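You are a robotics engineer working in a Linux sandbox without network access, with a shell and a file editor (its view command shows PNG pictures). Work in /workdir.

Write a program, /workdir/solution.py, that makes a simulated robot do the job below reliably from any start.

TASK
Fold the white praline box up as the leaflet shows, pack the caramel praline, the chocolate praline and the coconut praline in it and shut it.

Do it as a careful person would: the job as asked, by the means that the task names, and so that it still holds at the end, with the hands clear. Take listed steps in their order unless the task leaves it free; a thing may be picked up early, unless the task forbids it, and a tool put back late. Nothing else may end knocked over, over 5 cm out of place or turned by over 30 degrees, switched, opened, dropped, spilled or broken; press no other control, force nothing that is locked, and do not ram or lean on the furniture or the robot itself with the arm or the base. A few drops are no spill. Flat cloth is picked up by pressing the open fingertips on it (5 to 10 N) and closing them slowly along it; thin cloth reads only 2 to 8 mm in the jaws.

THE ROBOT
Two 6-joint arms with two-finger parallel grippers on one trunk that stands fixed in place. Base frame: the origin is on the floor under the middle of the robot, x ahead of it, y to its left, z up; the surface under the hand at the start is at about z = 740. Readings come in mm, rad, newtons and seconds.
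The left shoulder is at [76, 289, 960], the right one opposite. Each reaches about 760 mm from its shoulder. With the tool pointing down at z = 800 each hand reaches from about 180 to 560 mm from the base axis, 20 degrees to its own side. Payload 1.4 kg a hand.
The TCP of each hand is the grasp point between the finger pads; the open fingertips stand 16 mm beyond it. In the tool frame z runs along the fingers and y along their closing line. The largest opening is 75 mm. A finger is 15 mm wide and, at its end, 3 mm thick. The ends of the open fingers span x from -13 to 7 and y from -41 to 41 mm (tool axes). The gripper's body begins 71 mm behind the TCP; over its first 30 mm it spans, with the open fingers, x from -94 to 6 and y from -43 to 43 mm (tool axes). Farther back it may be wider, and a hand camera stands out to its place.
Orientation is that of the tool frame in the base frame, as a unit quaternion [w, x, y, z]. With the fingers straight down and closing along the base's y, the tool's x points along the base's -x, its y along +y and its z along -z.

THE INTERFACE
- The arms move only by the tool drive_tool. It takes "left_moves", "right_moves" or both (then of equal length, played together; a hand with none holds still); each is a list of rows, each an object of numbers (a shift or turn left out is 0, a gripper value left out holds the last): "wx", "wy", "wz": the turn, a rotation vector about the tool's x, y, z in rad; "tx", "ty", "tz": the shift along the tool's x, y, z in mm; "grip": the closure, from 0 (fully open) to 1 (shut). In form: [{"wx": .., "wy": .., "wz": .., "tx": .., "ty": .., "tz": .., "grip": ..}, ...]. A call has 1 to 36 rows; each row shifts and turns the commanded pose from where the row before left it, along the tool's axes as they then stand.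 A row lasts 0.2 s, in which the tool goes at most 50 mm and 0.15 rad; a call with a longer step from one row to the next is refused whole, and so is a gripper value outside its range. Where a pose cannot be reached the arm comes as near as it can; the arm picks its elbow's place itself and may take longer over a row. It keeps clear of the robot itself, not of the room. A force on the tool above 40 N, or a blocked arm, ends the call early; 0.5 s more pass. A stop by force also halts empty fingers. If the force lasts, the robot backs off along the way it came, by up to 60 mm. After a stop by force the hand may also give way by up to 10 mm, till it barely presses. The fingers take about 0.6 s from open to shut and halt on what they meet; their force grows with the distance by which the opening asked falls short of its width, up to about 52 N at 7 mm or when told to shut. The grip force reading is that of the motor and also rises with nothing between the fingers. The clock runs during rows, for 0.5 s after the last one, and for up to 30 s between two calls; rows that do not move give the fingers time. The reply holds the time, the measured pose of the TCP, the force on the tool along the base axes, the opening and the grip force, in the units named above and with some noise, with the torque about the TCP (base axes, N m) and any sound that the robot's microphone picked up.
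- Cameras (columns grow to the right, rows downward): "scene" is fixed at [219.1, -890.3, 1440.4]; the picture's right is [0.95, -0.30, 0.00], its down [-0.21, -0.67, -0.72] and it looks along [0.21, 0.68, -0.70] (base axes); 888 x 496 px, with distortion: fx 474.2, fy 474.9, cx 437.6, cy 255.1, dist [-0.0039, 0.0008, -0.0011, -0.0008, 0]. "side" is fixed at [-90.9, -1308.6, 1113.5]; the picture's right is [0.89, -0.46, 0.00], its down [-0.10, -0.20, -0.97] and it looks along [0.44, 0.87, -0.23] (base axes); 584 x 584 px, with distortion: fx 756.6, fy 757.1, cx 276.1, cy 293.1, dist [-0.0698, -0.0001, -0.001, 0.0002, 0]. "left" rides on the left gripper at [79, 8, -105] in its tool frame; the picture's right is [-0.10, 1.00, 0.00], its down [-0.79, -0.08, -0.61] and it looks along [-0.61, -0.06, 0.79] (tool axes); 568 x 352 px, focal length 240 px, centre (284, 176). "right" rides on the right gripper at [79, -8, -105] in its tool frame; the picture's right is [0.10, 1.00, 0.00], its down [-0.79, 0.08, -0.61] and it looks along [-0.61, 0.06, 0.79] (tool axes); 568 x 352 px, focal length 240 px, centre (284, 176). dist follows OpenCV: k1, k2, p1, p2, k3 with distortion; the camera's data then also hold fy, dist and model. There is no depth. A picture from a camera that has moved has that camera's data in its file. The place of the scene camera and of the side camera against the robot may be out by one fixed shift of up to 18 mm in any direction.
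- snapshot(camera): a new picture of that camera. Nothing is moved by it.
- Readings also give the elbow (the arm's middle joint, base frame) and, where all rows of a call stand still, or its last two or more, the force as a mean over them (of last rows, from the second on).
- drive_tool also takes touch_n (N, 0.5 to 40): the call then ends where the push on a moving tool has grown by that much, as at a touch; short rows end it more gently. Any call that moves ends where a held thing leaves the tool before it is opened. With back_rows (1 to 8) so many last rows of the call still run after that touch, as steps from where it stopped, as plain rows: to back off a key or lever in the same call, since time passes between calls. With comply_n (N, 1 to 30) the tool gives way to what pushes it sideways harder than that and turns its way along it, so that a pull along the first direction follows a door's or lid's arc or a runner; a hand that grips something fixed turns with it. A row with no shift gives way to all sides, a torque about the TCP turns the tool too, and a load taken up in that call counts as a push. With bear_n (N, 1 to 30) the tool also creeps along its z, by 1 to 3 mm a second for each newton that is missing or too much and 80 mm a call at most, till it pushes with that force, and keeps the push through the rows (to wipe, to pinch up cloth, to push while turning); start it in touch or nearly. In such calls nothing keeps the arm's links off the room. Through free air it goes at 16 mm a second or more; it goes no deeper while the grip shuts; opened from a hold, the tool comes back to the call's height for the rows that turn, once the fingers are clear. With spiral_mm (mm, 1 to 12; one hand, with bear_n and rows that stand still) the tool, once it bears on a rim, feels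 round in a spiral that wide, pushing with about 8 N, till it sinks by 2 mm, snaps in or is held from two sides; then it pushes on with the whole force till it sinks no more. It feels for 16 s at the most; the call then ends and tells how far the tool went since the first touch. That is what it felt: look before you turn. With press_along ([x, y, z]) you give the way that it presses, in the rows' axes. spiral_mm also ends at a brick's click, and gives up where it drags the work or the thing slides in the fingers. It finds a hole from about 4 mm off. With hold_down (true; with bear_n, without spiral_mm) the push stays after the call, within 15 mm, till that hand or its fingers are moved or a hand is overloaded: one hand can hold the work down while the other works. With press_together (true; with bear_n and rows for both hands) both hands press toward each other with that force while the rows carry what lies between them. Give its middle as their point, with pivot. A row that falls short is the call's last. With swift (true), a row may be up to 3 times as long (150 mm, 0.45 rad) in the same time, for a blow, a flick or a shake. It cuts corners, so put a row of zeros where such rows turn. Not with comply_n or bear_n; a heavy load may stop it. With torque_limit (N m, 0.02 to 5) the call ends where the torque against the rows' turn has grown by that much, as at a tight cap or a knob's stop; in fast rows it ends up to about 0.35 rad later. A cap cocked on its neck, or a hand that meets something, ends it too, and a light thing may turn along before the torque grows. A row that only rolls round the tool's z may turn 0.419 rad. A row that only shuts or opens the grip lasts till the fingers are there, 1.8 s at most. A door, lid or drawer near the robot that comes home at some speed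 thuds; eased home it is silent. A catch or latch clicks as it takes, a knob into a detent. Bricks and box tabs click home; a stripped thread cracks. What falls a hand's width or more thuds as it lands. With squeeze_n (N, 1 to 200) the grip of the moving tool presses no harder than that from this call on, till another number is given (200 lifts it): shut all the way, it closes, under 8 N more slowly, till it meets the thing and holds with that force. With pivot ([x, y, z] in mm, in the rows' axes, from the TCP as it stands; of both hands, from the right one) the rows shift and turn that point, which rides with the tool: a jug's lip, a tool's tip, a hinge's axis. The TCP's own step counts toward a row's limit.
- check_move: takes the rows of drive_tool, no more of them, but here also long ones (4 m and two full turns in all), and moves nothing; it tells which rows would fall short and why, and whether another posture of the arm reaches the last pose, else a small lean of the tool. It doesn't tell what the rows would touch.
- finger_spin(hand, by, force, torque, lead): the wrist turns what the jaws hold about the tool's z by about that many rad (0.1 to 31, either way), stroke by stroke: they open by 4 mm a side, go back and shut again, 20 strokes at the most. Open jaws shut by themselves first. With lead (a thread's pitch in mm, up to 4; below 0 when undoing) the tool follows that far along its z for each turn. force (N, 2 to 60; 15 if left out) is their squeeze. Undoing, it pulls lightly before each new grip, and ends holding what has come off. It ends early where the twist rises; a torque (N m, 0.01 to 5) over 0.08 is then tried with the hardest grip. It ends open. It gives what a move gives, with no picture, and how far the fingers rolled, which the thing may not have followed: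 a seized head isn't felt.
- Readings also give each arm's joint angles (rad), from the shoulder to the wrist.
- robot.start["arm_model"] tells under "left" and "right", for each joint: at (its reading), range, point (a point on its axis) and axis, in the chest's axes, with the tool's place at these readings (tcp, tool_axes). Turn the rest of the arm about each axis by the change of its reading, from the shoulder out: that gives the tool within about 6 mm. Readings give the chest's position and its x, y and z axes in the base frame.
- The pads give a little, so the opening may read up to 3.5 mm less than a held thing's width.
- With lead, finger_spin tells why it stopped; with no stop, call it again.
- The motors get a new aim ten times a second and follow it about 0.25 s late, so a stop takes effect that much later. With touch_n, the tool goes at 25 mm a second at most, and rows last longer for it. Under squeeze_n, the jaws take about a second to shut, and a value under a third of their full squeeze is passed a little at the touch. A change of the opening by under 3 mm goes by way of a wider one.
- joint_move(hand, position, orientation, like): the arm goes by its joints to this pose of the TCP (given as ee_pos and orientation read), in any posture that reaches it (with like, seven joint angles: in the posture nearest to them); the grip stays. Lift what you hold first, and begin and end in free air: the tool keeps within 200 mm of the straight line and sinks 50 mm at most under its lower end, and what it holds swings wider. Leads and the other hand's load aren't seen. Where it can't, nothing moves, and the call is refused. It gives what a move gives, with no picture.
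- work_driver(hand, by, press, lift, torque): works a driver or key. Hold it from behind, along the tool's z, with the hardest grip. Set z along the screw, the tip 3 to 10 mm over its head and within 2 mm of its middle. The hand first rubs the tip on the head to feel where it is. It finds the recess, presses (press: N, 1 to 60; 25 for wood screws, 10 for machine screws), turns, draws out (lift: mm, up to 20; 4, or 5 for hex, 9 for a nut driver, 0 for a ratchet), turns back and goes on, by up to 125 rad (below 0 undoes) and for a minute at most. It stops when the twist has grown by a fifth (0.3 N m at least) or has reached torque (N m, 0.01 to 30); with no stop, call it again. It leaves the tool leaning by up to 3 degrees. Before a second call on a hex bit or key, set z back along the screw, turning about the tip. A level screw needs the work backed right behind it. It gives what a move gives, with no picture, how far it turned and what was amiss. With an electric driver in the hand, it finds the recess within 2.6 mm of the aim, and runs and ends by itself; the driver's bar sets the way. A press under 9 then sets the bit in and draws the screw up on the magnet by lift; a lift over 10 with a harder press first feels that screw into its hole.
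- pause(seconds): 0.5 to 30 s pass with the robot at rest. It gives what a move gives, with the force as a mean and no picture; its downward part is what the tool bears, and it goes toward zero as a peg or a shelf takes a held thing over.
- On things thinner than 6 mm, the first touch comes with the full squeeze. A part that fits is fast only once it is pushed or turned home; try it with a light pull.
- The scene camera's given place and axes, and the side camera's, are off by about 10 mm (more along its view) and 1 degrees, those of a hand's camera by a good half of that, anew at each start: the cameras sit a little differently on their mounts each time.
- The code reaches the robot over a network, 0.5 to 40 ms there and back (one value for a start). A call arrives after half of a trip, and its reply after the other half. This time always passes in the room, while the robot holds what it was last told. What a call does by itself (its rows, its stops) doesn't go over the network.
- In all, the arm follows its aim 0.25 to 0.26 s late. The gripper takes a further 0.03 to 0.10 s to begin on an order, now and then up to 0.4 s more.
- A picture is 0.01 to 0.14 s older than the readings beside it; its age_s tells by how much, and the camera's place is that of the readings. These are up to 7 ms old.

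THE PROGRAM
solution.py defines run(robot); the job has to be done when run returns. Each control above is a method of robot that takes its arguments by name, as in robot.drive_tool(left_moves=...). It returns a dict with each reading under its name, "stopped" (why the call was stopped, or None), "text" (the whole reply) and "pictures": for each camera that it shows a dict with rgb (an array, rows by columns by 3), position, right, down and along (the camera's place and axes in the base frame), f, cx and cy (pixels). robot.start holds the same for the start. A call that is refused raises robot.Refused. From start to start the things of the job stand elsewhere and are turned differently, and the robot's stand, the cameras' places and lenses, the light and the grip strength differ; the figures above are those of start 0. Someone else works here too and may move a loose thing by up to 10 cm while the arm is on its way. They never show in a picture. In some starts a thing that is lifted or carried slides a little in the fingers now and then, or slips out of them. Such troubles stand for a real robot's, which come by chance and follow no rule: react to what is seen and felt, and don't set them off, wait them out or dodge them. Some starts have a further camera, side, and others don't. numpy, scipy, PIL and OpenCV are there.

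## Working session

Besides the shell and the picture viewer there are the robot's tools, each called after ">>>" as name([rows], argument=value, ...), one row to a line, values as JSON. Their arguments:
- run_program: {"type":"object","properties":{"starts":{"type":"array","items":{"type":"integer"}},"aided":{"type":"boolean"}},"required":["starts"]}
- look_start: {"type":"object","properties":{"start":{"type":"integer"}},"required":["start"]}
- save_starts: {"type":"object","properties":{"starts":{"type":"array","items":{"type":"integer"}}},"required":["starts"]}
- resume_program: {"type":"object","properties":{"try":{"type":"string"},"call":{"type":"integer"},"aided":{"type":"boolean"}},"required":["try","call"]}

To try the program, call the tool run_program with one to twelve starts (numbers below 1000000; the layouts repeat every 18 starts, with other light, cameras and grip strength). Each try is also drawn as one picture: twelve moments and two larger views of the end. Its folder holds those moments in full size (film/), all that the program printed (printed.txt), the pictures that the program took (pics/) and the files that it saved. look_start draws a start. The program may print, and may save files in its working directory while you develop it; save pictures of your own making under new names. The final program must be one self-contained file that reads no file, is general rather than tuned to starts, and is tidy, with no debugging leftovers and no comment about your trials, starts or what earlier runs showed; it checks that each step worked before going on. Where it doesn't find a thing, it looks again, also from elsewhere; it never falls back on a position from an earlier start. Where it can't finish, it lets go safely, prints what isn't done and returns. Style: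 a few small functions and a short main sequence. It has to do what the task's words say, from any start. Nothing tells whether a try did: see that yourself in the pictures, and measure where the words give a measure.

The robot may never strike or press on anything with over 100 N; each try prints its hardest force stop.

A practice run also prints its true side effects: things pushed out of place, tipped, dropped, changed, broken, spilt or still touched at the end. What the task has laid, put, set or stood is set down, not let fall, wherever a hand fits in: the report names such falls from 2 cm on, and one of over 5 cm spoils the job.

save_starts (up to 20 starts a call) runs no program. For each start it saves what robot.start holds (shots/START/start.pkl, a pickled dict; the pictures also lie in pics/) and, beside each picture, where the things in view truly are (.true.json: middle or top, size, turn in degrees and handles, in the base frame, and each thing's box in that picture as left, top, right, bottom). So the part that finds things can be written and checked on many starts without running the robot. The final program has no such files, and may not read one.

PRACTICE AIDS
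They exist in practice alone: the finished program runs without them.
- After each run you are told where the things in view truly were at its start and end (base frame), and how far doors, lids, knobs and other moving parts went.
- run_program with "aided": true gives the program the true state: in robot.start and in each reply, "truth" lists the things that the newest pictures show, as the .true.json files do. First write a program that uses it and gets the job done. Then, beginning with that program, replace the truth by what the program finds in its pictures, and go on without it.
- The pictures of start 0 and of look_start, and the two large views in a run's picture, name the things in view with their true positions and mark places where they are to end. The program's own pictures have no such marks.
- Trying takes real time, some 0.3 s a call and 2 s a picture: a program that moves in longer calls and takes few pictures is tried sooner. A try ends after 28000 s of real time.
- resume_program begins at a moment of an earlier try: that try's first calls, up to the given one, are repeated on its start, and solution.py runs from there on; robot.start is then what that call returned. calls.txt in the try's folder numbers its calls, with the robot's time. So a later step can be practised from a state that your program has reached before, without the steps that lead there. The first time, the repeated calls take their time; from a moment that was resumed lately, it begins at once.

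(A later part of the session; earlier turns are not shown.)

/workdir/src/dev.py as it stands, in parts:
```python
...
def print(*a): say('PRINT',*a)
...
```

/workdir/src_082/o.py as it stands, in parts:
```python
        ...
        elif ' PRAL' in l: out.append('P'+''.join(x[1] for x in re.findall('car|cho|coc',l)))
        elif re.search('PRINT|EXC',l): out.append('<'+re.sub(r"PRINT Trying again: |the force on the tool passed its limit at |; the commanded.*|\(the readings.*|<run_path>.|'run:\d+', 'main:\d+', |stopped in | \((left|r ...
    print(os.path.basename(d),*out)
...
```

>>> run_program(starts=[108,109,114,115])

```text
start 108: the program ran to its end; ended at 1251 s after 723 calls; force stops 1, the hardest at 40 N; side effects: none; picture: runs/083_start108/film.png
truly, at the start (base frame, mm): white praline box middle [493.0, -252.0, 741.0], turned 154.0 degrees; caramel praline middle [463.0, 53.0, 758.0], turned -160.0 degrees; white praline box inside top [493.0, -254.0, 743.0], turned 154.0 degrees; chocolate praline middle [436.0, 128.0, 758.0], turned -120.0 degrees; coconut praline middle [408.0, 203.0, 758.0], turned -80.0 degrees; white praline box right side middle [384.0, -199.0, 741.0], turned to 0.0 degrees (shut 90.0, open 0.0); white praline box right back ear middle [329.0, -313.0, 741.0], turned to 0.0 degrees (shut 90.0, open 0.0); white praline box right front ear middle [439.0, -84.0, 741.0], turned to -0.0 degrees (shut 90.0, open 0.0); white praline box back wall middle [438.0, -366.0, 741.0], turned to -0.0 degrees (shut 90.0, open 0.0); white praline box right lid wing middle [283.0, -430.0, 741.0], turned to 0.0 degrees (shut 90.0, open 0.0); white praline box front wall middle [549.0, -138.0, 741.0], turned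 to -0.0 degrees (shut 90.0, open 0.0); white praline box wall top middle [561.0, -112.0, 741.0], turned to -0.0 degrees (shut 90.0, open 0.0); white praline box inner wall middle [573.0, -87.0, 741.0], turned to 0.0 degrees (shut 90.0, open 0.0); white praline box lid middle [385.0, -476.0, 741.0], turned to 0.0 degrees (shut 90.0, open 0.0); praline board middle [436.0, 128.0, 745.0], turned 20.0 degrees; white praline box left side middle [603.0, -305.0, 741.0], turned to 0.0 degrees (shut 90.0, open 0.0)
truly, at the end (base frame, mm): white praline box middle [398.0, -133.0, 741.0], turned 178.0 degrees; caramel praline middle [363.0, -162.0, 751.0], turned 175.0 degrees; white praline box inside top [398.0, -135.0, 743.0], turned 178.0 degrees; chocolate praline middle [433.0, -93.0, 751.0], turned -142.0 degrees; coconut praline middle [358.0, -91.0, 751.0], turned -162.0 degrees; white praline box right back ear middle [326.0, -229.0, 767.0], turned to 89.4 degrees (shut 90.0, open 0.0); white praline box back wall middle [395.0, -236.0, 767.0], turned to 87.6 degrees (shut 90.0, open 0.0); praline board middle [436.0, 128.0, 745.0], turned 20.0 degrees; white praline box left back ear middle [463.0, -234.0, 767.0], turned to 89.4 degrees (shut 90.0, open 0.0); white praline box lid middle [398.0, -140.0, 788.0], turned to 94.4 degrees (shut 90.0, open 0.0); white praline box right lid wing middle [306.0, -134.0, 768.0], turned to 90.1 degrees (shut 90.0, open 0.0); white praline box right side middle [301.0, -130.0, 767.0], turned to 89.7 degrees (shut 90.0, open 0.0); white praline box left lid wing middle [490.0, -141.0, 768.0], turned to 88.6 degrees (shut 90.0, open 0.0); white praline box wall top middle [401.0, -35.0, 792.0], turned to 88.7 degrees (shut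 90.0, open 0.0); white praline box right front ear middle [334.0, -33.0, 767.0], turned to 89.6 degrees (shut 90.0, open 0.0); white praline box left side middle [495.0, -136.0, 767.0], turned to 89.6 degrees (shut 90.0, open 0.0)
truly, parts that move: white praline box right side turns from 90 (shut) to 0 (open) degrees: 0 at the start, 0 to 136.7 on the way, 89.7 at the end; white praline box right back ear turns from 90 (shut) to 0 (open) degrees: 0 at the start, -3.4 to 149.7 on the way, 89.4 at the end; white praline box right front ear turns from 90 (shut) to 0 (open) degrees: -0 at the start, -3.3 to 149.3 on the way, 89.6 at the end; white praline box back wall turns from 90 (shut) to 0 (open) degrees: -0 at the start, -3.2 to 90.5 on the way, 87.6 at the end; white praline box right lid wing turns from 90 (shut) to 0 (open) degrees: 0 at the start, 0 to 152.4 on the way, 90.1 at the end; white praline box front wall turns from 90 (shut) to 0 (open) degrees: -0 at the start, -1.8 to 90.9 on the way, 89.4 at the end; white praline box wall top turns from 90 (shut) to 0 (open) degrees: -0 at the start, -1.5 to 92.2 on the way, 88.7 at the end; white praline box inner wall turns from 90 (shut) to 0 (open) degrees: 0 at the start, 0 to 135.8 on the way, 90.6 at the end
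Trying again: the left arm: stopped in row 20 (right hand): the force on the tool passed its limit at 40 N (the readings are from after the stop); the commanded pose is now the measured one
The box is folded, packed and shut.

start 109: the program ran to its end; ended at 1219 s after 727 calls; force stops 6, the hardest at 40 N; side effects: none; picture: runs/083_start109/film.png
truly, at the start (base frame, mm): white praline box middle [390.0, -151.0, 741.0], turned -177.0 degrees; caramel praline middle [306.0, 267.0, 758.0], turned 35.0 degrees; white praline box inside top [390.0, -152.0, 743.0], turned -177.0 degrees; chocolate praline middle [352.0, 202.0, 758.0], turned 75.0 degrees; coconut praline middle [397.0, 136.0, 758.0], turned 115.0 degrees; praline board middle [352.0, 202.0, 745.0], turned -145.0 degrees; white praline box right front ear middle [263.0, -29.0, 741.0], turned to -0.0 degrees (shut 90.0, open 0.0); white praline box right side middle [269.0, -156.0, 741.0], turned to 0.0 degrees (shut 90.0, open 0.0); white praline box front wall middle [385.0, -24.0, 741.0], turned to -0.0 degrees (shut 90.0, open 0.0); white praline box wall top middle [383.0, 4.0, 741.0], turned to -0.0 degrees (shut 90.0, open 0.0); white praline box inner wall middle [382.0, 32.0, 741.0], turned to 0.0 degrees (shut 90.0, open 0.0); white praline box right back ear middle [274.0, -282.0, 741.0], turned to 0.0 degrees (shut 90.0, open 0.0); white praline box left front ear middle [506.0, -18.0, 741.0], turned to -0.0 degrees (shut 90.0, open 0.0); white praline box left side middle [512.0, -145.0, 741.0], turned to 0.0 degrees (shut 90.0, open 0.0); red napkin middle [601.0, 359.0, 753.0], its own corners [[669.0, 343.0, 741.0], [676.0, 424.0, 751.0], [500.0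, 339.0, 741.0], [608.0, 260.0, 742.0]], 35% lying open; white praline box back wall middle [396.0, -277.0, 741.0], turned to -0.0 degrees (shut 90.0, open 0.0)
truly, at the end (base frame, mm): white praline box middle [382.0, -128.0, 741.0], turned 180.0 degrees; caramel praline middle [349.0, -168.0, 751.0], turned -1.0 degrees; white praline box inside top [382.0, -130.0, 743.0], turned 180.0 degrees; chocolate praline middle [415.0, -95.0, 751.0], turned 49.0 degrees; coconut praline middle [345.0, -90.0, 751.0], turned 133.0 degrees; praline board middle [352.0, 202.0, 745.0], turned -145.0 degrees; white praline box right back ear middle [314.0, -226.0, 767.0], turned to 89.4 degrees (shut 90.0, open 0.0); white praline box back wall middle [382.0, -231.0, 767.0], turned to 87.6 degrees (shut 90.0, open 0.0); white praline box left back ear middle [451.0, -227.0, 767.0], turned to 89.4 degrees (shut 90.0, open 0.0); red napkin middle [601.0, 359.0, 753.0], its own corners [[669.0, 343.0, 741.0], [676.0, 424.0, 751.0], [500.0, 339.0, 741.0], [608.0, 260.0, 742.0]], 35% lying open; white praline box lid middle [382.0, -135.0, 788.0], turned to 94.4 degrees (shut 90.0, open 0.0); white praline box right lid wing middle [291.0, -132.0, 768.0], turned to 92.8 degrees (shut 90.0, open 0.0); white praline box right side middle [286.0, -128.0, 767.0], turned to 89.9 degrees (shut 90.0, open 0.0); white praline box left lid wing middle [474.0, -133.0, 768.0], turned to 89.9 degrees (shut 90.0, open 0.0); white praline box wall top middle [382.0, -30.0, 791.0], turned to 91.3 degrees (shut 90.0, open 0.0); white praline box left side middle [479.0, -128.0, 767.0], turned to 89.6 degrees (shut 90.0, open 0.0)
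truly, parts that move: white praline box right front ear turns from 90 (shut) to 0 (open) degrees: -0 at the start, -0.8 to 149.8 on the way, 89.6 at the end; white praline box right side turns from 90 (shut) to 0 (open) degrees: 0 at the start, 0 to 134.2 on the way, 89.9 at the end; white praline box front wall turns from 90 (shut) to 0 (open) degrees: -0 at the start, -0.5 to 90.7 on the way, 89.4 at the end; white praline box wall top turns from 90 (shut) to 0 (open) degrees: -0 at the start, -0.6 to 94.9 on the way, 91.3 at the end; white praline box inner wall turns from 90 (shut) to 0 (open) degrees: 0 at the start, 0 to 134.9 on the way, 88.1 at the end; white praline box right back ear turns from 90 (shut) to 0 (open) degrees: 0 at the start, -0.1 to 150 on the way, 89.4 at the end; white praline box left front ear turns from 90 (shut) to 0 (open) degrees: -0 at the start, -6.8 to 149.8 on the way, 89.6 at the end; white praline box left side turns from 90 (shut) to 0 (open) degrees: 0 at the start, 0 to 139 on the way, 89.6 at the end
Trying again: the right arm: stopped in row 15 (right hand): the force on the tool passed its limit at 40 N (the readings are from after the stop); the commanded pose is now the measured one
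Trying again: the right arm: stopped in row 16 (right hand): the force on the tool passed its limit at 40 N (the readings are from after the stop); the commanded pose is now the measured one
Trying again: the right arm: stopped in row 15 (right hand): the force on the tool passed its limit at 40 N (the readings are from after the stop); the commanded pose is now the measured one
Trying again: the right arm: stopped in row 11 (right hand): the force on the tool passed its limit at 40 N (the readings are from after the stop); the commanded pose is now the measured one
Trying again: the right arm: stopped in row 2 (right hand): the force on the tool passed its limit at 40 N (the readings are from after the stop); the commanded pose is now the measured one
Trying again: the right arm: stopped in row 11 (right hand): the force on the tool passed its limit at 40 N (the readings are from after the stop); the commanded pose is now the measured one
The box is folded, packed and shut.

start 114: the program ran to its end; ended at 1186 s after 719 calls; force stops 0; side effects: none; picture: runs/083_start114/film.png
truly, at the start (base frame, mm): white praline box middle [424.0, -199.0, 741.0], turned 153.0 degrees; caramel praline middle [424.0, 173.0, 758.0], turned -51.0 degrees; white praline box inside top [423.0, -200.0, 743.0], turned 153.0 degrees; chocolate praline middle [362.0, 123.0, 758.0], turned -11.0 degrees; coconut praline middle [300.0, 72.0, 758.0], turned 29.0 degrees; white praline box right side middle [316.0, -143.0, 741.0], turned to 0.0 degrees (shut 90.0, open 0.0); white praline box right front ear middle [375.0, -30.0, 741.0], turned to -0.0 degrees (shut 90.0, open 0.0); praline board middle [362.0, 123.0, 745.0], turned 129.0 degrees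; white praline box right back ear middle [258.0, -255.0, 741.0], turned to 0.0 degrees (shut 90.0, open 0.0); white praline box front wall middle [482.0, -86.0, 741.0], turned to -0.0 degrees (shut 90.0, open 0.0); white praline box wall top middle [495.0, -61.0, 741.0], turned to -0.0 degrees (shut 90.0, open 0.0); white praline box back wall middle [365.0, -311.0, 741.0], turned to -0.0 degrees (shut 90.0, open 0.0); white praline box inner wall middle [508.0, -36.0, 741.0], turned to 0.0 degrees (shut 90.0, open 0.0); white praline box left side middle [532.0, -255.0, 741.0], turned to 0.0 degrees (shut 90.0, open 0.0); white praline box right lid wing middle [209.0, -371.0, 741.0], turned to 0.0 degrees (shut 90.0, open 0.0); white praline box left front ear middle [590.0, -142.0, 741.0], turned to -0.0 degrees (shut 90.0, open 0.0)
truly, at the end (base frame, mm): white praline box middle [401.0, -112.0, 741.0], turned -178.0 degrees; caramel praline middle [368.0, -151.0, 751.0], turned -86.0 degrees; white praline box inside top [401.0, -114.0, 743.0], turned -178.0 degrees; chocolate praline middle [436.0, -77.0, 751.0], turned -54.0 degrees; coconut praline middle [359.0, -75.0, 751.0], turned -23.0 degrees; white praline box right back ear middle [335.0, -213.0, 766.0], turned to 89.5 degrees (shut 90.0, open 0.0); praline board middle [362.0, 123.0, 745.0], turned 129.0 degrees; white praline box back wall middle [404.0, -215.0, 767.0], turned to 87.6 degrees (shut 90.0, open 0.0); white praline box left back ear middle [472.0, -208.0, 767.0], turned to 89.4 degrees (shut 90.0, open 0.0); white praline box lid middle [401.0, -119.0, 788.0], turned to 94.4 degrees (shut 90.0, open 0.0); white praline box right lid wing middle [309.0, -120.0, 768.0], turned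 to 89.5 degrees (shut 90.0, open 0.0); white praline box right side middle [304.0, -115.0, 767.0], turned to 90.2 degrees (shut 90.0, open 0.0); red napkin middle [651.0, 259.0, 753.0], its own corners [[719.0, 243.0, 741.0], [726.0, 324.0, 751.0], [550.0, 239.0, 741.0], [658.0, 160.0, 742.0]], 35% lying open; white praline box wall top middle [397.0, -14.0, 791.0], turned to 91.3 degrees (shut 90.0, open 0.0); white praline box right front ear middle [330.0, -16.0, 766.0], turned to 89.6 degrees (shut 90.0, open 0.0); white praline box front wall middle [397.0, -10.0, 767.0], turned to 89.4 degrees (shut 90.0, open 0.0)
truly, parts that move: white praline box right side turns from 90 (shut) to 0 (open) degrees: 0 at the start, 0 to 136.5 on the way, 90.2 at the end; white praline box right front ear turns from 90 (shut) to 0 (open) degrees: -0 at the start, -2.9 to 149.3 on the way, 89.6 at the end; white praline box right back ear turns from 90 (shut) to 0 (open) degrees: 0 at the start, -3 to 149.7 on the way, 89.5 at the end; white praline box front wall turns from 90 (shut) to 0 (open) degrees: -0 at the start, -1 to 91 on the way, 89.4 at the end; white praline box wall top turns from 90 (shut) to 0 (open) degrees: -0 at the start, -1.9 to 94.9 on the way, 91.3 at the end; white praline box back wall turns from 90 (shut) to 0 (open) degrees: -0 at the start, -3.3 to 90.5 on the way, 87.6 at the end; white praline box inner wall turns from 90 (shut) to 0 (open) degrees: 0 at the start, 0 to 133.8 on the way, 88.1 at the end; white praline box left side turns from 90 (shut) to 0 (open) degrees: 0 at the start, 0 to 138.4 on the way, 89.6 at the end
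The box is folded, packed and shut.

start 115: the program ran to its end; ended at 1261 s after 756 calls; force stops 5, the hardest at 40 N; side effects: none; picture: runs/083_start115/film.png
truly, at the start (base frame, mm): white praline box middle [386.0, -9.0, 741.0], turned 172.0 degrees; caramel praline middle [342.0, 279.0, 758.0], turned 76.0 degrees; white praline box inside top [386.0, -10.0, 743.0], turned 172.0 degrees; chocolate praline middle [419.0, 259.0, 758.0], turned 116.0 degrees; coconut praline middle [497.0, 239.0, 758.0], turned 156.0 degrees; white praline box right side middle [265.0, 8.0, 741.0], turned to 0.0 degrees (shut 90.0, open 0.0); white praline box right front ear middle [283.0, 134.0, 741.0], turned to -0.0 degrees (shut 90.0, open 0.0); white praline box right back ear middle [248.0, -117.0, 741.0], turned to 0.0 degrees (shut 90.0, open 0.0); white praline box front wall middle [403.0, 117.0, 741.0], turned to -0.0 degrees (shut 90.0, open 0.0); white praline box back wall middle [369.0, -134.0, 741.0], turned to -0.0 degrees (shut 90.0, open 0.0); white praline box wall top middle [407.0, 145.0, 741.0], turned to -0.0 degrees (shut 90.0, open 0.0); white praline box inner wall middle [411.0, 173.0, 741.0], turned to 0.0 degrees (shut 90.0, open 0.0); praline board middle [419.0, 259.0, 745.0], turned -104.0 degrees; white praline box left side middle [506.0, -25.0, 741.0], turned to 0.0 degrees (shut 90.0, open 0.0); white praline box right lid wing middle [241.0, -243.0, 741.0], turned to 0.0 degrees (shut 90.0, open 0.0); white praline box left front ear middle [524.0, 101.0, 741.0], turned to -0.0 degrees (shut 90.0, open 0.0)
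truly, at the end (base frame, mm): white praline box middle [393.0, -110.0, 741.0], turned -179.0 degrees; caramel praline middle [358.0, -149.0, 751.0], turned 23.0 degrees; white praline box inside top [394.0, -112.0, 743.0], turned -179.0 degrees; chocolate praline middle [423.0, -71.0, 751.0], turned 77.0 degrees; coconut praline middle [347.0, -69.0, 751.0], turned 129.0 degrees; praline board middle [419.0, 258.0, 745.0], turned -104.0 degrees; white praline box right back ear middle [327.0, -210.0, 766.0], turned to 89.5 degrees (shut 90.0, open 0.0); white praline box back wall middle [396.0, -213.0, 767.0], turned to 87.6 degrees (shut 90.0, open 0.0); white praline box left back ear middle [464.0, -207.0, 767.0], turned to 89.4 degrees (shut 90.0, open 0.0); blue dish cloth middle [581.0, -622.0, 759.0], its own corners [[471.0, -668.0, 746.0], [565.0, -585.0, 741.0], [704.0, -550.0, 741.0], [579.0, -676.0, 741.0]], 34% lying open; red napkin middle [601.0, 460.0, 753.0], its own corners [[669.0, 444.0, 741.0], [676.0, 524.0, 751.0], [499.0, 439.0, 741.0], [608.0, 361.0, 742.0]], 35% lying open; white praline box lid middle [394.0, -117.0, 788.0], turned to 94.4 degrees (shut 90.0, open 0.0); white praline box right lid wing middle [302.0, -117.0, 768.0], turned to 91.5 degrees (shut 90.0, open 0.0); white praline box right side middle [297.0, -113.0, 767.0], turned to 90.2 degrees (shut 90.0, open 0.0); white praline box wall top middle [391.0, -12.0, 791.0], turned to 91.5 degrees (shut 90.0, open 0.0); white praline box right front ear middle [324.0, -13.0, 766.0], turned to 89.6 degrees (shut 90.0, open 0.0)
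truly, parts that move: white praline box right side turns from 90 (shut) to 0 (open) degrees: 0 at the start, 0 to 139 on the way, 90.2 at the end; white praline box right front ear turns from 90 (shut) to 0 (open) degrees: -0 at the start, -6.7 to 149.3 on the way, 89.6 at the end; white praline box right back ear turns from 90 (shut) to 0 (open) degrees: 0 at the start, -6.8 to 149.6 on the way, 89.5 at the end; white praline box front wall turns from 90 (shut) to 0 (open) degrees: -0 at the start, -1.3 to 91.4 on the way, 89.4 at the end; white praline box back wall turns from 90 (shut) to 0 (open) degrees: -0 at the start, -3.1 to 90.5 on the way, 87.6 at the end; white praline box wall top turns from 90 (shut) to 0 (open) degrees: -0 at the start, -0.2 to 95 on the way, 91.5 at the end; white praline box inner wall turns from 90 (shut) to 0 (open) degrees: 0 at the start, -0.1 to 133.7 on the way, 88 at the end; white praline box left side turns from 90 (shut) to 0 (open) degrees: 0 at the start, 0 to 137.2 on the way, 89.6 at the end
Trying again: the right arm: stopped in row 11 (right hand): the force on the tool passed its limit at 40 N (the readings are from after the stop); the commanded pose is now the measured one
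Trying again: the right arm: stopped in row 14 (right hand): the force on the tool passed its limit at 40 N (the readings are from after the stop); the commanded pose is now the measured one
Trying again: the right arm: stopped in row 16 (right hand): the force on the tool passed its limit at 40 N (the readings are from after the stop); the commanded pose is now the measured one
Trying again: the right arm: stopped in row 13 (right hand): the force on the tool passed its limit at 40 N (the readings are from after the stop); the commanded pose is now the measured one
Trying again: the right arm: stopped in row 11 (right hand): the force on the tool passed its limit at 40 N (the readings are from after the stop); the commanded pose is now the measured one
The box is folded, packed and shut.
```

View /workdir/runs/083_start109/film.png

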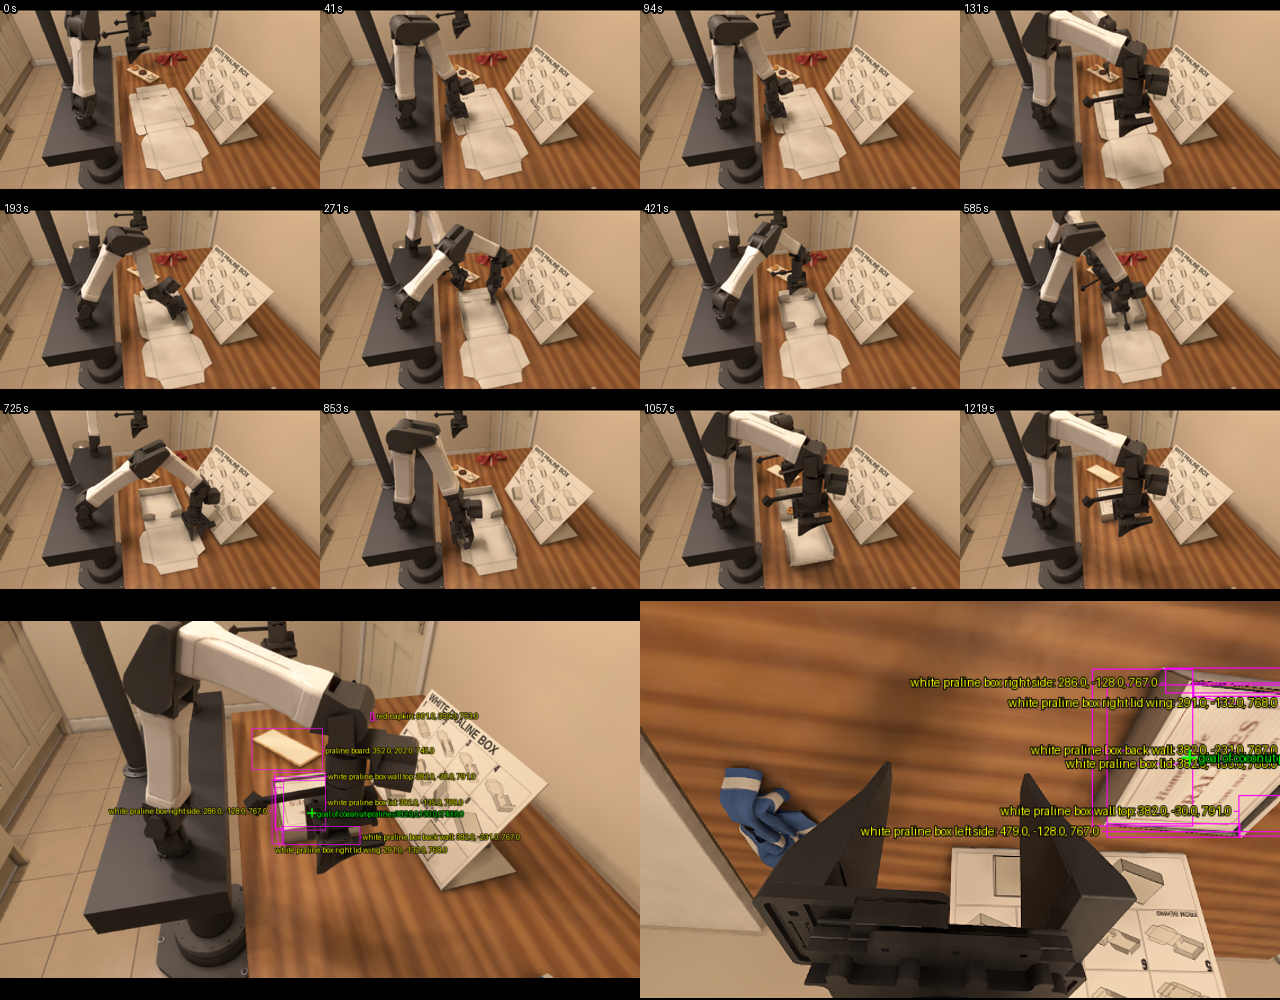

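```bash
cd /workdir; cp -r src src_083; head -5 runs/083_start109/calls.txt | cut -c1-200; for s in 108 109 115; do echo $s; grep -n -i "stopped\|limit" runs/083_start$s/calls.txt | cut -c1-220; done; grep -h "force on the tool" runs/08[012]_*/out.txt | grep -v PRINT | awk '{print $2}' | sort | uniq -c
```

```text
1 1.0 s joint_move
2 2.1 s joint_move
3 3.1 s pause
4 3.2 s snapshot
5 4.3 s joint_move
108
109
115
      2 fold_flap/press_ove
      2 fold_flap/take_flap
      1 fold_fron/roll_down
      9 prise/prise
      1 prise/shut
```

```bash
cd /workdir; grep -B2 "force on the tool" runs/07[6-9]_*/out.txt runs/08[012]_*/out.txt | grep -v PRINT | sed 's/runs\///; s/out.txt//; s/(the readings.*//; s/: the force on the tool passed its limit//' | cut -c1-150 | head -90; python3 - <<'E'
for s in (109,115):
    L=[l.split() for l in open(f'/workdir/runs/083_start{s}/calls.txt')]
    print(s,' '.join((l[0]+':' if l[3]=='snapshot' else '')+l[3][0] for l in L[:260]))
E
```

```text
077_start0/-35 approach/travel r g75 | 
077_start0/-36 prise/approach r e 2,2,-2 F 0,0,2 g64 | 
077_start0/:37 prise/prise r e -3,6,1 F 0,0,1 g56 | 491,-252 stopped in row 11 (right hand) at 40 N 
--
077_start0/-44 approach/travel r g75 | 
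077_start0/-45 prise/approach r e 2,5,-1 F 0,-1,3 g64 | 
077_start0/:46 prise/prise r e -2,2,1 F 1,0,2 g58 | 490,-251 stopped in row 12 (right hand) at 40 N 
--
077_start0/-64 approach/travel r g75 | 
077_start0/-65 prise/approach r e 3,3,-1 F -1,4,3 g60 | 
077_start0/:66 prise/prise r e -3,5,2 F 1,0,1 g56 | 486,-249 stopped in row 15 (right hand) at 40 N 
--
077_start0/-290 approach/travel r g74 | 
077_start0/-291 prise/approach r e 1,4,0 F 0,0,2 g61 | 
077_start0/:292 prise/prise r e 2,1,1 F 2,-1,0 g45 | 398,-233 NB87 IW1 stopped in row 12 (right hand) at 40 N 
--
077_start3/-47 approach/travel r g75 | 
077_start3/-48 prise/approach r e -1,4,-1 F 0,1,3 g60 | 
077_start3/:49 prise/prise r e 2,-3,4 F 0,-2,0 g44 | 287,-203 FS17 FB1 FW1 FG1 stopped in row 16 (right hand) at 40 N 
--
077_start6/-47 approach/travel r g75 | 
077_start6/-48 prise/approach r e 0,2,-2 F -1,-1,3 g59 | 
077_start6/:49 prise/prise r e -4,6,4 F 1,0,2 g48 | 419,-198 NS23 stopped in row 16 (right hand) at 40 N 
--
078_start1/-435 take_flap/approach r e -1,4,-2 F 0,0,5 g39 | 
078_start1/-436 fold_flap/take_flap r e 3,5,0 F 2,7,18 g39 | 
078_start1/:437 fold_flap/take_flap r e 3,17,-20 F 1,1,1 g30 | NW20 stopped in row 2 (right hand) at 40 N 
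--
078_start2/-132 take_flap/approach r e 2,4,-2 F -2,0,3 g44 | 
078_start2/-133 fold_flap/take_flap r e -2,5,1 F -2,5,23 g43 | 
078_start2/:134 fold_flap/take_flap r e -2,26,-23 F 0,0,1 g28 | 389,-203 NS13 FS79 stopped in row 3 (right hand) at 40 N 
--
078_start5/-465 approach/travel r g75 | 
078_start5/-466 prise/approach r e 1,3,-1 F 1,0,3 g52 | 
078_start5/:467 prise/prise r e 2,-1,1 F -1,0,4 g36 | 417,-124 NW24 stopped in row 16 (right hand) at 40 N 
--
078_start7/-240 approach/travel r g75 | 
078_start7/-241 prise/approach r e 0,2,1 F -1,1,3 g61 | 
078_start7/:242 prise/prise r e 3,1,3 F 1,-1,2 g45 | NF87 FF87 NB87 IW1 stopped in row 12 (right hand) at 40 N 
--
078_start7/-320 approach/travel l g75 | 
078_start7/-321 raise_fro/approach l e 1,1,-2 F 0,-1,3 g75 | 
078_start7/:322 fold_fron/raise_fro l e 2,-1,1 F 1,1,1 g75 |  stopped in row 5 (left hand) at 40 N 
--
078_start7/-375 approach/travel r g75 | 
078_start7/-376 prise/approach r e 0,1,-1 F 0,-1,3 g56 | 
078_start7/:377 prise/prise r e -1,-3,2 F 0,8,2 g43 | 398,-110 FG1 stopped in row 11 (right hand) at 40 N 
--
078_start7/-435 approach/travel r g72 | 
078_start7/-436 prise/approach r e 1,2,-2 F 0,0,4 g55 | 
078_start7/:437 prise/prise r e -1,0,3 F 2,2,2 g43 | 401,-112 NW1 stopped in row 11 (right hand) at 40 N 
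--
079_start10/-63 take_flap/approach r e -1,1,-2 F -2,0,4 g39 | 
079_start10/-64 shift_box/take_flap r e 2,3,-2 F -1,5,5 g39 | 
079_start10/:65 shift_box/take_flap r e 1,9,-10 F -2,-2,1 g15 | 464,-291 h99 NS44 stopped in row 3 (right hand) at 40 N 
--
079_start10/-138 approach/travel r g75 | 
079_start10/-139 take_flap/approach r e -1,-7,-3 F -1,18,-1 g40 | 
079_start10/:140 fold_flap/take_flap r e 3,2,-4 F 1,-2,1 g40 |  stopped in row 4 (right hand) at 40 N 
--
079_start11/-267 approach/travel r g75 | 
079_start11/-268 prise/approach r e 3,2,-1 F 5,-5,0 g61 | 
079_start11/:269 prise/prise r e 3,1,4 F 3,-3,0 g45 | 422,-208 NB87 IW1 stopped in row 12 (right hand) at 40 N 
--
079_start11/-576 approach/travel r g75 | 
079_start11/-577 prise/approach r e 2,1,-1 F 0,-1,2 g56 | 
079_start11/:578 prise/prise r e -2,-3,5 F 0,-4,0 g40 | 395,-134 FG5 stopped in row 11 (right hand) at 40 N 
--
079_start4/-298 take_flap/approach r e 2,2,-1 F -6,5,0 g41 | 
079_start4/-299 fold_flap/take_flap r e 0,0,2 F 13,-11,0 g41 | 
079_start4/:300 fold_flap/take_flap r e 15,0,-11 F 4,-3,2 g16 | 407,-202 NF86 FF87 WT3 IW37 stopped in row 4 (right hand) at 40 N 
--
079_start9/-62 approach/travel r g75 | 
079_start9/-63 take_flap/approach r e -1,3,-2 F 2,-3,3 g43 | 
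079_start9/:64 shift_box/take_flap r e -1,8,1 F 0,1,1 g43 |  stopped in row 4 (right hand) at 40 N 
--
079_start9/-510 fold_flap/press_ove r e 2,3,-1 F -1,0,4 g75 | 
079_start9/-511 fold_flap/press_ove r e 1,4,-1 F 0,2,16 g75 | NW78
079_start9/:512 fold_flap/press_ove r e 3,22,7 F 0,-1,1 g29 | 404,-127 h91 NW88 stopped in row 25 (right hand) at 40 N 
--
080_start3/-133 prise/prise r e -3,0,1 F -2,3,23 g48 | 383,-200
080_start3/-134 prise/prise r e -3,0,1 F -2,1,24 g48 | 
080_start3/:135 prise/shut r e 0,2,3 F 1,0,1 g45/0 | 384,-200 NS1 stopped in row 1 (right hand) at 40 N 
--
080_start3/-142 approach/travel r g75 | 
080_start3/-143 prise/approach r e 1,5,-1 F 1,0,4 g64 | 
080_start3/:144 prise/prise r e -1,2,2 F 2,-3,0 g48 | 383,-200 NS0 FS78 stopped in row 11 (right hand) at 40 N 
--
080_start3/-151 approach/travel r g75 | 
080_start3/-152 prise/approach r e 2,1,2 F 0,1,4 g64 | 
109 j j p 4:s j p 7:s j p 10:s j p 13:s j p 16:s j p 19:s j p 22:s j p 25:s j p 28:s j p 31:s j p 34:s j d d d d d p d j d p 46:s j d d d d j d p 55:s j d d d d j d p 64:s j d d d d j d p 73:s j p 76:s j d d d d d d d j d p 88:s j j p 92:s j p 95:s j p 98:s j p 101:s j p 104:s j p 107:s j p 110:s j j p 114:s j d d d d d p d j d p 126:s j d d d d d p d j d p 138:s j d d d d d p d d j d p 151:s j p 154:s j d d d d d p d d j d p 167:s j p 170:s j j d d j d d d d p d d d j d d j j d p 191:s j p 194:s j j d d j d d d d p d d d j d d j j d p 215:s j p 218:s j j d d j d d d d p d d d j d d j j d p 239:s j p 242:s j j d d j d d d d p d d d j d d j j
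115 j j p 4:s j p 7:s j p 10:s j p 13:s j p 16:s j p 19:s j p 22:s j p 25:s j p 28:s j p 31:s j p 34:s j d d d d j d p 43:s j d d d d d p d j d p 55:s j d d d d d p d j d p 67:s j p 70:s j d d d d d d d j d p 82:s j j p 86:s j p 89:s j p 92:s j p 95:s j p 98:s j p 101:s j p 104:s j j p 108:s j d d d d d p d j d p 120:s j d d d d j d p 129:s j d d d d j d p 138:s j d d d d d p d j d p 150:s j d d d d d p d d j d p 163:s j p 166:s j d d d d d p d d j d p 179:s j p 182:s j d d d d d d d j d p 194:s j p 197:s j j d d j d d d d p d d d j d d j j d p 218:s j p 221:s j j d d j d d d d d d p d d d j d d j j d p 244:s j p 247:s j j d d j d d d d p d d d
```

>>> run_program(starts=[200,207,208,209])

```text
start 200: the program ran to its end; ended at 1189 s after 737 calls; force stops 3, the hardest at 40 N; side effects: none; picture: runs/084_start200/film.png
truly, at the start (base frame, mm): white praline box middle [312.0, -199.0, 741.0], turned 152.0 degrees; caramel praline middle [481.0, 121.0, 758.0], turned -88.0 degrees; white praline box inside top [312.0, -200.0, 743.0], turned 152.0 degrees; chocolate praline middle [401.0, 118.0, 758.0], turned -48.0 degrees; coconut praline middle [321.0, 115.0, 758.0], turned -8.0 degrees; white praline box left side middle [420.0, -256.0, 741.0], turned to 0.0 degrees (shut 90.0, open 0.0); white praline box left front ear middle [480.0, -143.0, 741.0], turned to -0.0 degrees (shut 90.0, open 0.0); white praline box front wall middle [372.0, -87.0, 741.0], turned to -0.0 degrees (shut 90.0, open 0.0); praline board middle [401.0, 118.0, 745.0], turned 92.0 degrees; white praline box wall top middle [385.0, -62.0, 741.0], turned to -0.0 degrees (shut 90.0, open 0.0); white praline box left back ear middle [360.0, -367.0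, 741.0], turned to 0.0 degrees (shut 90.0, open 0.0); white praline box back wall middle [253.0, -311.0, 741.0], turned to -0.0 degrees (shut 90.0, open 0.0); white praline box inner wall middle [398.0, -37.0, 741.0], turned to 0.0 degrees (shut 90.0, open 0.0); praline box leaflet middle [637.0, -177.0, 873.0], turned -88.0 degrees; white praline box right side middle [205.0, -141.0, 741.0], turned to 0.0 degrees (shut 90.0, open 0.0); white praline box right front ear middle [265.0, -29.0, 741.0], turned to -0.0 degrees (shut 90.0, open 0.0)
truly, at the end (base frame, mm): white praline box middle [389.0, -135.0, 741.0], turned 179.0 degrees; caramel praline middle [350.0, -168.0, 751.0], turned -126.0 degrees; white praline box inside top [389.0, -136.0, 743.0], turned 179.0 degrees; chocolate praline middle [421.0, -99.0, 751.0], turned -68.0 degrees; coconut praline middle [352.0, -92.0, 751.0], turned 1.0 degrees; white praline box right back ear middle [318.0, -232.0, 766.0], turned to 89.5 degrees (shut 90.0, open 0.0); white praline box back wall middle [387.0, -237.0, 767.0], turned to 87.6 degrees (shut 90.0, open 0.0); red napkin middle [551.0, 309.0, 753.0], its own corners [[619.0, 293.0, 741.0], [626.0, 374.0, 751.0], [450.0, 289.0, 741.0], [558.0, 210.0, 742.0]], 35% lying open; praline board middle [401.0, 118.0, 745.0], turned 92.0 degrees; white praline box left back ear middle [455.0, -234.0, 767.0], turned to 89.4 degrees (shut 90.0, open 0.0); white praline box lid middle [389.0, -142.0, 788.0], turned to 94.4 degrees (shut 90.0, open 0.0); white praline box right lid wing middle [297.0, -137.0, 768.0], turned to 92.1 degrees (shut 90.0, open 0.0); white praline box right side middle [292.0, -133.0, 767.0], turned to 90.0 degrees (shut 90.0, open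 0.0); white praline box left lid wing middle [481.0, -141.0, 768.0], turned to 88.3 degrees (shut 90.0, open 0.0); white praline box wall top middle [391.0, -36.0, 791.0], turned to 91.5 degrees (shut 90.0, open 0.0); white praline box left side middle [485.0, -137.0, 767.0], turned to 89.6 degrees (shut 90.0, open 0.0)
truly, parts that move: white praline box left side turns from 90 (shut) to 0 (open) degrees: 0 at the start, 0 to 138.5 on the way, 89.6 at the end; white praline box left front ear turns from 90 (shut) to 0 (open) degrees: -0 at the start, -5.9 to 149.2 on the way, 89.6 at the end; white praline box front wall turns from 90 (shut) to 0 (open) degrees: -0 at the start, -0.6 to 90.5 on the way, 89.4 at the end; white praline box wall top turns from 90 (shut) to 0 (open) degrees: -0 at the start, -0.7 to 95 on the way, 91.5 at the end; white praline box left back ear turns from 90 (shut) to 0 (open) degrees: 0 at the start, -6.1 to 149.6 on the way, 89.4 at the end; white praline box back wall turns from 90 (shut) to 0 (open) degrees: -0 at the start, -1.2 to 90.5 on the way, 87.6 at the end; white praline box inner wall turns from 90 (shut) to 0 (open) degrees: 0 at the start, 0 to 134.3 on the way, 87.8 at the end; white praline box right side turns from 90 (shut) to 0 (open) degrees: 0 at the start, 0 to 136.6 on the way, 90 at the end
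Trying again: the right arm: stopped in row 3 (right hand): the force on the tool passed its limit at 40 N (the readings are from after the stop); the commanded pose is now the measured one
Trying again: the right arm: stopped in row 12 (right hand): the force on the tool passed its limit at 40 N (the readings are from after the stop); the commanded pose is now the measured one
Trying again: the right arm: stopped in row 12 (right hand): the force on the tool passed its limit at 40 N (the readings are from after the stop); the commanded pose is now the measured one
Trying again: the coconut praline has been moved
The box is folded, packed and shut.

start 207: the program ran to its end; ended at 1398 s after 806 calls; force stops 1, the hardest at 40 N; side effects: none; picture: runs/084_start207/film.png
truly, at the start (base frame, mm): white praline box middle [430.0, -209.0, 741.0], turned -152.0 degrees; caramel praline middle [390.0, 89.0, 758.0], turned 90.0 degrees; white praline box inside top [431.0, -210.0, 743.0], turned -152.0 degrees; chocolate praline middle [470.0, 90.0, 758.0], turned 130.0 degrees; coconut praline middle [550.0, 90.0, 758.0], turned 170.0 degrees; white praline box right side middle [322.0, -266.0, 741.0], turned to 0.0 degrees (shut 90.0, open 0.0); white praline box right front ear middle [263.0, -153.0, 741.0], turned to -0.0 degrees (shut 90.0, open 0.0); white praline box front wall middle [370.0, -97.0, 741.0], turned to -0.0 degrees (shut 90.0, open 0.0); white praline box right back ear middle [382.0, -377.0, 741.0], turned to 0.0 degrees (shut 90.0, open 0.0); white praline box wall top middle [357.0, -72.0, 741.0], turned to -0.0 degrees (shut 90.0, open 0.0); white praline box inner wall middle [344.0, -47.0, 741.0],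 turned to 0.0 degrees (shut 90.0, open 0.0); white praline box back wall middle [490.0, -320.0, 741.0], turned to -0.0 degrees (shut 90.0, open 0.0); white praline box left side middle [537.0, -151.0, 741.0], turned to 0.0 degrees (shut 90.0, open 0.0); white praline box left front ear middle [477.0, -39.0, 741.0], turned to -0.0 degrees (shut 90.0, open 0.0); white praline box left back ear middle [596.0, -263.0, 741.0], turned to 0.0 degrees (shut 90.0, open 0.0); white praline box right lid wing middle [450.0, -483.0, 741.0], turned to 0.0 degrees (shut 90.0, open 0.0)
truly, at the end (base frame, mm): white praline box middle [411.0, -111.0, 741.0], turned -179.0 degrees; caramel praline middle [377.0, -149.0, 751.0], turned 70.0 degrees; white praline box inside top [411.0, -113.0, 743.0], turned -179.0 degrees; chocolate praline middle [437.0, -74.0, 751.0], turned 112.0 degrees; coconut praline middle [372.0, -71.0, 751.0], turned 118.0 degrees; white praline box right back ear middle [345.0, -211.0, 767.0], turned to 89.4 degrees (shut 90.0, open 0.0); white praline box back wall middle [414.0, -214.0, 767.0], turned to 87.6 degrees (shut 90.0, open 0.0); white praline box left back ear middle [482.0, -208.0, 767.0], turned to 89.4 degrees (shut 90.0, open 0.0); praline board middle [470.0, 90.0, 745.0], turned -90.0 degrees; red napkin middle [651.0, 309.0, 753.0], its own corners [[719.0, 293.0, 741.0], [726.0, 374.0, 751.0], [550.0, 289.0, 741.0], [658.0, 210.0, 742.0]], 35% lying open; white praline box lid middle [411.0, -118.0, 788.0], turned to 94.4 degrees (shut 90.0, open 0.0); white praline box right lid wing middle [318.0, -118.0, 768.0], turned to 88.3 degrees (shut 90.0, open 0.0); white praline box right side middle [314.0, -114.0, 767.0], turned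 to 89.9 degrees (shut 90.0, open 0.0); white praline box wall top middle [408.0, -13.0, 791.0], turned to 91.1 degrees (shut 90.0, open 0.0); white praline box right front ear middle [341.0, -15.0, 767.0], turned to 89.6 degrees (shut 90.0, open 0.0); white praline box front wall middle [408.0, -9.0, 767.0], turned to 89.5 degrees (shut 90.0, open 0.0)
truly, parts that move: white praline box right side turns from 90 (shut) to 0 (open) degrees: 0 at the start, 0 to 138.6 on the way, 89.9 at the end; white praline box right front ear turns from 90 (shut) to 0 (open) degrees: -0 at the start, -6.2 to 149.4 on the way, 89.6 at the end; white praline box front wall turns from 90 (shut) to 0 (open) degrees: -0 at the start, -1.2 to 90.8 on the way, 89.5 at the end; white praline box right back ear turns from 90 (shut) to 0 (open) degrees: 0 at the start, -6.3 to 149.5 on the way, 89.4 at the end; white praline box wall top turns from 90 (shut) to 0 (open) degrees: -0 at the start, -2.5 to 94.5 on the way, 91.1 at the end; white praline box inner wall turns from 90 (shut) to 0 (open) degrees: 0 at the start, 0 to 132.7 on the way, 88.8 at the end; white praline box back wall turns from 90 (shut) to 0 (open) degrees: -0 at the start, -3.1 to 90.5 on the way, 87.6 at the end; white praline box left side turns from 90 (shut) to 0 (open) degrees: 0 at the start, 0 to 138.1 on the way, 89.6 at the end
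Trying again: the right arm: stopped in row 1 (right hand): the force on the tool passed its limit at 40 N (the readings are from after the stop); the commanded pose is now the measured one
Trying again: the coconut praline has been moved
The box is folded, packed and shut.

start 208: the program ran to its end; ended at 1159 s after 706 calls; force stops 2, the hardest at 40 N; side effects: none; picture: runs/084_start208/film.png
truly, at the start (base frame, mm): white praline box middle [467.0, -289.0, 741.0], turned -170.0 degrees; caramel praline middle [446.0, 72.0, 758.0], turned 82.0 degrees; white praline box inside top [467.0, -290.0, 743.0], turned -170.0 degrees; chocolate praline middle [526.0, 61.0, 758.0], turned 122.0 degrees; coconut praline middle [605.0, 49.0, 758.0], turned 162.0 degrees; white praline box right front ear middle [326.0, -183.0, 741.0], turned to -0.0 degrees (shut 90.0, open 0.0); white praline box right side middle [347.0, -309.0, 741.0], turned to 0.0 degrees (shut 90.0, open 0.0); white praline box front wall middle [446.0, -164.0, 741.0], turned to -0.0 degrees (shut 90.0, open 0.0); white praline box wall top middle [441.0, -136.0, 741.0], turned to -0.0 degrees (shut 90.0, open 0.0); white praline box inner wall middle [436.0, -108.0, 741.0], turned to 0.0 degrees (shut 90.0, open 0.0); white praline box right back ear middle [368.0, -433.0, 741.0], turned to 0.0 degrees (shut 90.0, open 0.0); white praline box back wall middle [488.0, -414.0, 741.0], turned to -0.0 degrees (shut 90.0, open 0.0); white praline box left front ear middle [565.0, -143.0, 741.0], turned to -0.0 degrees (shut 90.0, open 0.0); white praline box left side middle [587.0, -268.0, 741.0], turned to 0.0 degrees (shut 90.0, open 0.0); white praline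 box right lid wing middle [398.0, -555.0, 741.0], turned to 0.0 degrees (shut 90.0, open 0.0); white praline box left back ear middle [608.0, -393.0, 741.0], turned to 0.0 degrees (shut 90.0, open 0.0)
truly, at the end (base frame, mm): white praline box middle [411.0, -110.0, 741.0], turned 178.0 degrees; caramel praline middle [377.0, -141.0, 751.0], turned 57.0 degrees; white praline box inside top [410.0, -111.0, 743.0], turned 178.0 degrees; chocolate praline middle [443.0, -72.0, 751.0], turned 106.0 degrees; coconut praline middle [371.0, -65.0, 751.0], turned 150.0 degrees; white praline box right back ear middle [339.0, -206.0, 767.0], turned to 89.4 degrees (shut 90.0, open 0.0); white praline box back wall middle [407.0, -212.0, 767.0], turned to 87.6 degrees (shut 90.0, open 0.0); white praline box left back ear middle [476.0, -210.0, 767.0], turned to 89.4 degrees (shut 90.0, open 0.0); white praline box lid middle [410.0, -117.0, 788.0], turned to 94.4 degrees (shut 90.0, open 0.0); white praline box wall top middle [414.0, -11.0, 791.0], turned to 91.8 degrees (shut 90.0, open 0.0); praline board middle [526.0, 61.0, 745.0], turned -98.0 degrees; white praline box right front ear middle [346.0, -9.0, 767.0], turned to 89.6 degrees (shut 90.0, open 0.0); white praline box right lid wing middle [318.0, -111.0, 768.0], turned to 89.5 degrees (shut 90.0, open 0.0); white praline box front wall middle [414.0, -8.0, 767.0], turned to 89.4 degrees (shut 90.0, open 0.0); white praline box right side middle [314.0, -107.0, 767.0], turned to 89.7 degrees (shut 90.0, open 0.0); white praline box inner wall middle [413.0, -15.0, 767.0], turned to 87.4 degrees (shut 90.0, open 0.0)
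truly, parts that move: white praline box right front ear turns from 90 (shut) to 0 (open) degrees: -0 at the start, -5.2 to 149.2 on the way, 89.6 at the end; white praline box right side turns from 90 (shut) to 0 (open) degrees: 0 at the start, 0 to 138 on the way, 89.7 at the end; white praline box front wall turns from 90 (shut) to 0 (open) degrees: -0 at the start, -1.2 to 90.9 on the way, 89.4 at the end; white praline box wall top turns from 90 (shut) to 0 (open) degrees: -0 at the start, -1.4 to 94.9 on the way, 91.8 at the end; white praline box inner wall turns from 90 (shut) to 0 (open) degrees: 0 at the start, -0.1 to 130.2 on the way, 87.4 at the end; white praline box right back ear turns from 90 (shut) to 0 (open) degrees: 0 at the start, -5.3 to 150.1 on the way, 89.4 at the end; white praline box back wall turns from 90 (shut) to 0 (open) degrees: -0 at the start, -3.3 to 90.5 on the way, 87.6 at the end; white praline box left front ear turns from 90 (shut) to 0 (open) degrees: -0 at the start, -4.1 to 146.8 on the way, 89.6 at the end
Trying again: the right arm: stopped in row 12 (right hand): the force on the tool passed its limit at 40 N (the readings are from after the stop); the commanded pose is now the measured one
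The box is folded, packed and shut.

start 209: the program ran to its end; ended at 1530 s after 906 calls; force stops 3, the hardest at 40 N; side effects: none; picture: runs/084_start209/film.png
truly, at the start (base frame, mm): white praline box middle [497.0, -98.0, 741.0], turned 177.0 degrees; caramel praline middle [500.0, 341.0, 758.0], turned 11.0 degrees; white praline box inside top [497.0, -100.0, 743.0], turned 177.0 degrees; chocolate praline middle [516.0, 262.0, 758.0], turned 51.0 degrees; coconut praline middle [531.0, 183.0, 758.0], turned 91.0 degrees; white praline box right side middle [376.0, -91.0, 741.0], turned to 0.0 degrees (shut 90.0, open 0.0); white praline box right front ear middle [384.0, 37.0, 741.0], turned to -0.0 degrees (shut 90.0, open 0.0); white praline box right back ear middle [368.0, -217.0, 741.0], turned to 0.0 degrees (shut 90.0, open 0.0); white praline box front wall middle [505.0, 29.0, 741.0], turned to -0.0 degrees (shut 90.0, open 0.0); praline board middle [516.0, 262.0, 745.0], turned -169.0 degrees; white praline box wall top middle [507.0, 57.0, 741.0], turned to -0.0 degrees (shut 90.0, open 0.0); white praline box inner wall middle [508.0, 85.0, 741.0], turned to 0.0 degrees (shut 90.0, open 0.0); white praline box back wall middle [489.0, -225.0, 741.0], turned to -0.0 degrees (shut 90.0, open 0.0); white praline box right lid wing middle [370.0, -342.0, 741.0], turned to 0.0 degrees (shut 90.0, open 0.0); white praline box left side middle [619.0, -105.0, 741.0], turned to 0.0 degrees (shut 90.0, open 0.0); white praline box left front ear middle [626.0, 22.0, 741.0], turned to -0.0 degrees (shut 90.0, open 0.0)
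truly, at the end (base frame, mm): white praline box middle [396.0, -127.0, 741.0], turned -178.0 degrees; caramel praline middle [358.0, -152.0, 751.0], turned -4.0 degrees; white praline box inside top [396.0, -128.0, 743.0], turned -178.0 degrees; chocolate praline middle [419.0, -84.0, 751.0], turned 40.0 degrees; coconut praline middle [357.0, -82.0, 751.0], turned 68.0 degrees; praline board middle [515.0, 261.0, 745.0], turned -169.0 degrees; white praline box right back ear middle [330.0, -227.0, 766.0], turned to 89.5 degrees (shut 90.0, open 0.0); white praline box back wall middle [399.0, -229.0, 767.0], turned to 87.6 degrees (shut 90.0, open 0.0); white praline box left back ear middle [467.0, -223.0, 767.0], turned to 89.4 degrees (shut 90.0, open 0.0); white praline box lid middle [396.0, -134.0, 788.0], turned to 94.4 degrees (shut 90.0, open 0.0); white praline box right lid wing middle [304.0, -134.0, 768.0], turned to 91.5 degrees (shut 90.0, open 0.0); white praline box right side middle [299.0, -129.0, 767.0], turned to 90.1 degrees (shut 90.0, open 0.0); white praline box wall top middle [393.0, -28.0, 792.0], turned to 87.9 degrees (shut 90.0, open 0.0); white praline box right front ear middle [326.0, -30.0, 766.0], turned to 89.6 degrees (shut 90.0, open 0.0); white praline box front wall middle [393.0, -25.0, 767.0], turned to 89.4 degrees (shut 90.0, open 0.0); white praline box inner wall middle [393.0, -32.0, 767.0], turned to 91.4 degrees (shut 90.0, open 0.0)
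truly, parts that move: white praline box right side turns from 90 (shut) to 0 (open) degrees: 0 at the start, 0 to 131.7 on the way, 90.1 at the end; white praline box right front ear turns from 90 (shut) to 0 (open) degrees: -0 at the start, -0.7 to 149.7 on the way, 89.6 at the end; white praline box right back ear turns from 90 (shut) to 0 (open) degrees: 0 at the start, 0 to 149.7 on the way, 89.5 at the end; white praline box front wall turns from 90 (shut) to 0 (open) degrees: -0 at the start, -1.6 to 93 on the way, 89.4 at the end; white praline box wall top turns from 90 (shut) to 0 (open) degrees: -0 at the start, -1.7 to 91.1 on the way, 87.9 at the end; white praline box inner wall turns from 90 (shut) to 0 (open) degrees: 0 at the start, 0 to 134.8 on the way, 91.4 at the end; white praline box back wall turns from 90 (shut) to 0 (open) degrees: -0 at the start, -2.8 to 90.5 on the way, 87.6 at the end; white praline box right lid wing turns from 90 (shut) to 0 (open) degrees: 0 at the start, 0 to 155.9 on the way, 91.5 at the end
Trying again: the right hand cannot reach [ 362. -135.  815.]
Trying again: the right arm: stopped in row 11 (right hand): the force on the tool passed its limit at 40 N (the readings are from after the stop); the commanded pose is now the measured one
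Trying again: the right arm: stopped in row 17 (right hand): the force on the tool passed its limit at 40 N (the readings are from after the stop); the commanded pose is now the measured one
Trying again: the right arm: stopped in row 10 (right hand): the arm was blocked; the commanded pose is now the measured one
Trying again: the left arm: out of reach
Trying again: the right arm: out of reach
Trying again: the right arm: stopped in row 11 (right hand): the force on the tool passed its limit at 40 N (the readings are from after the stop); the commanded pose is now the measured one
The box is folded, packed and shut.
```

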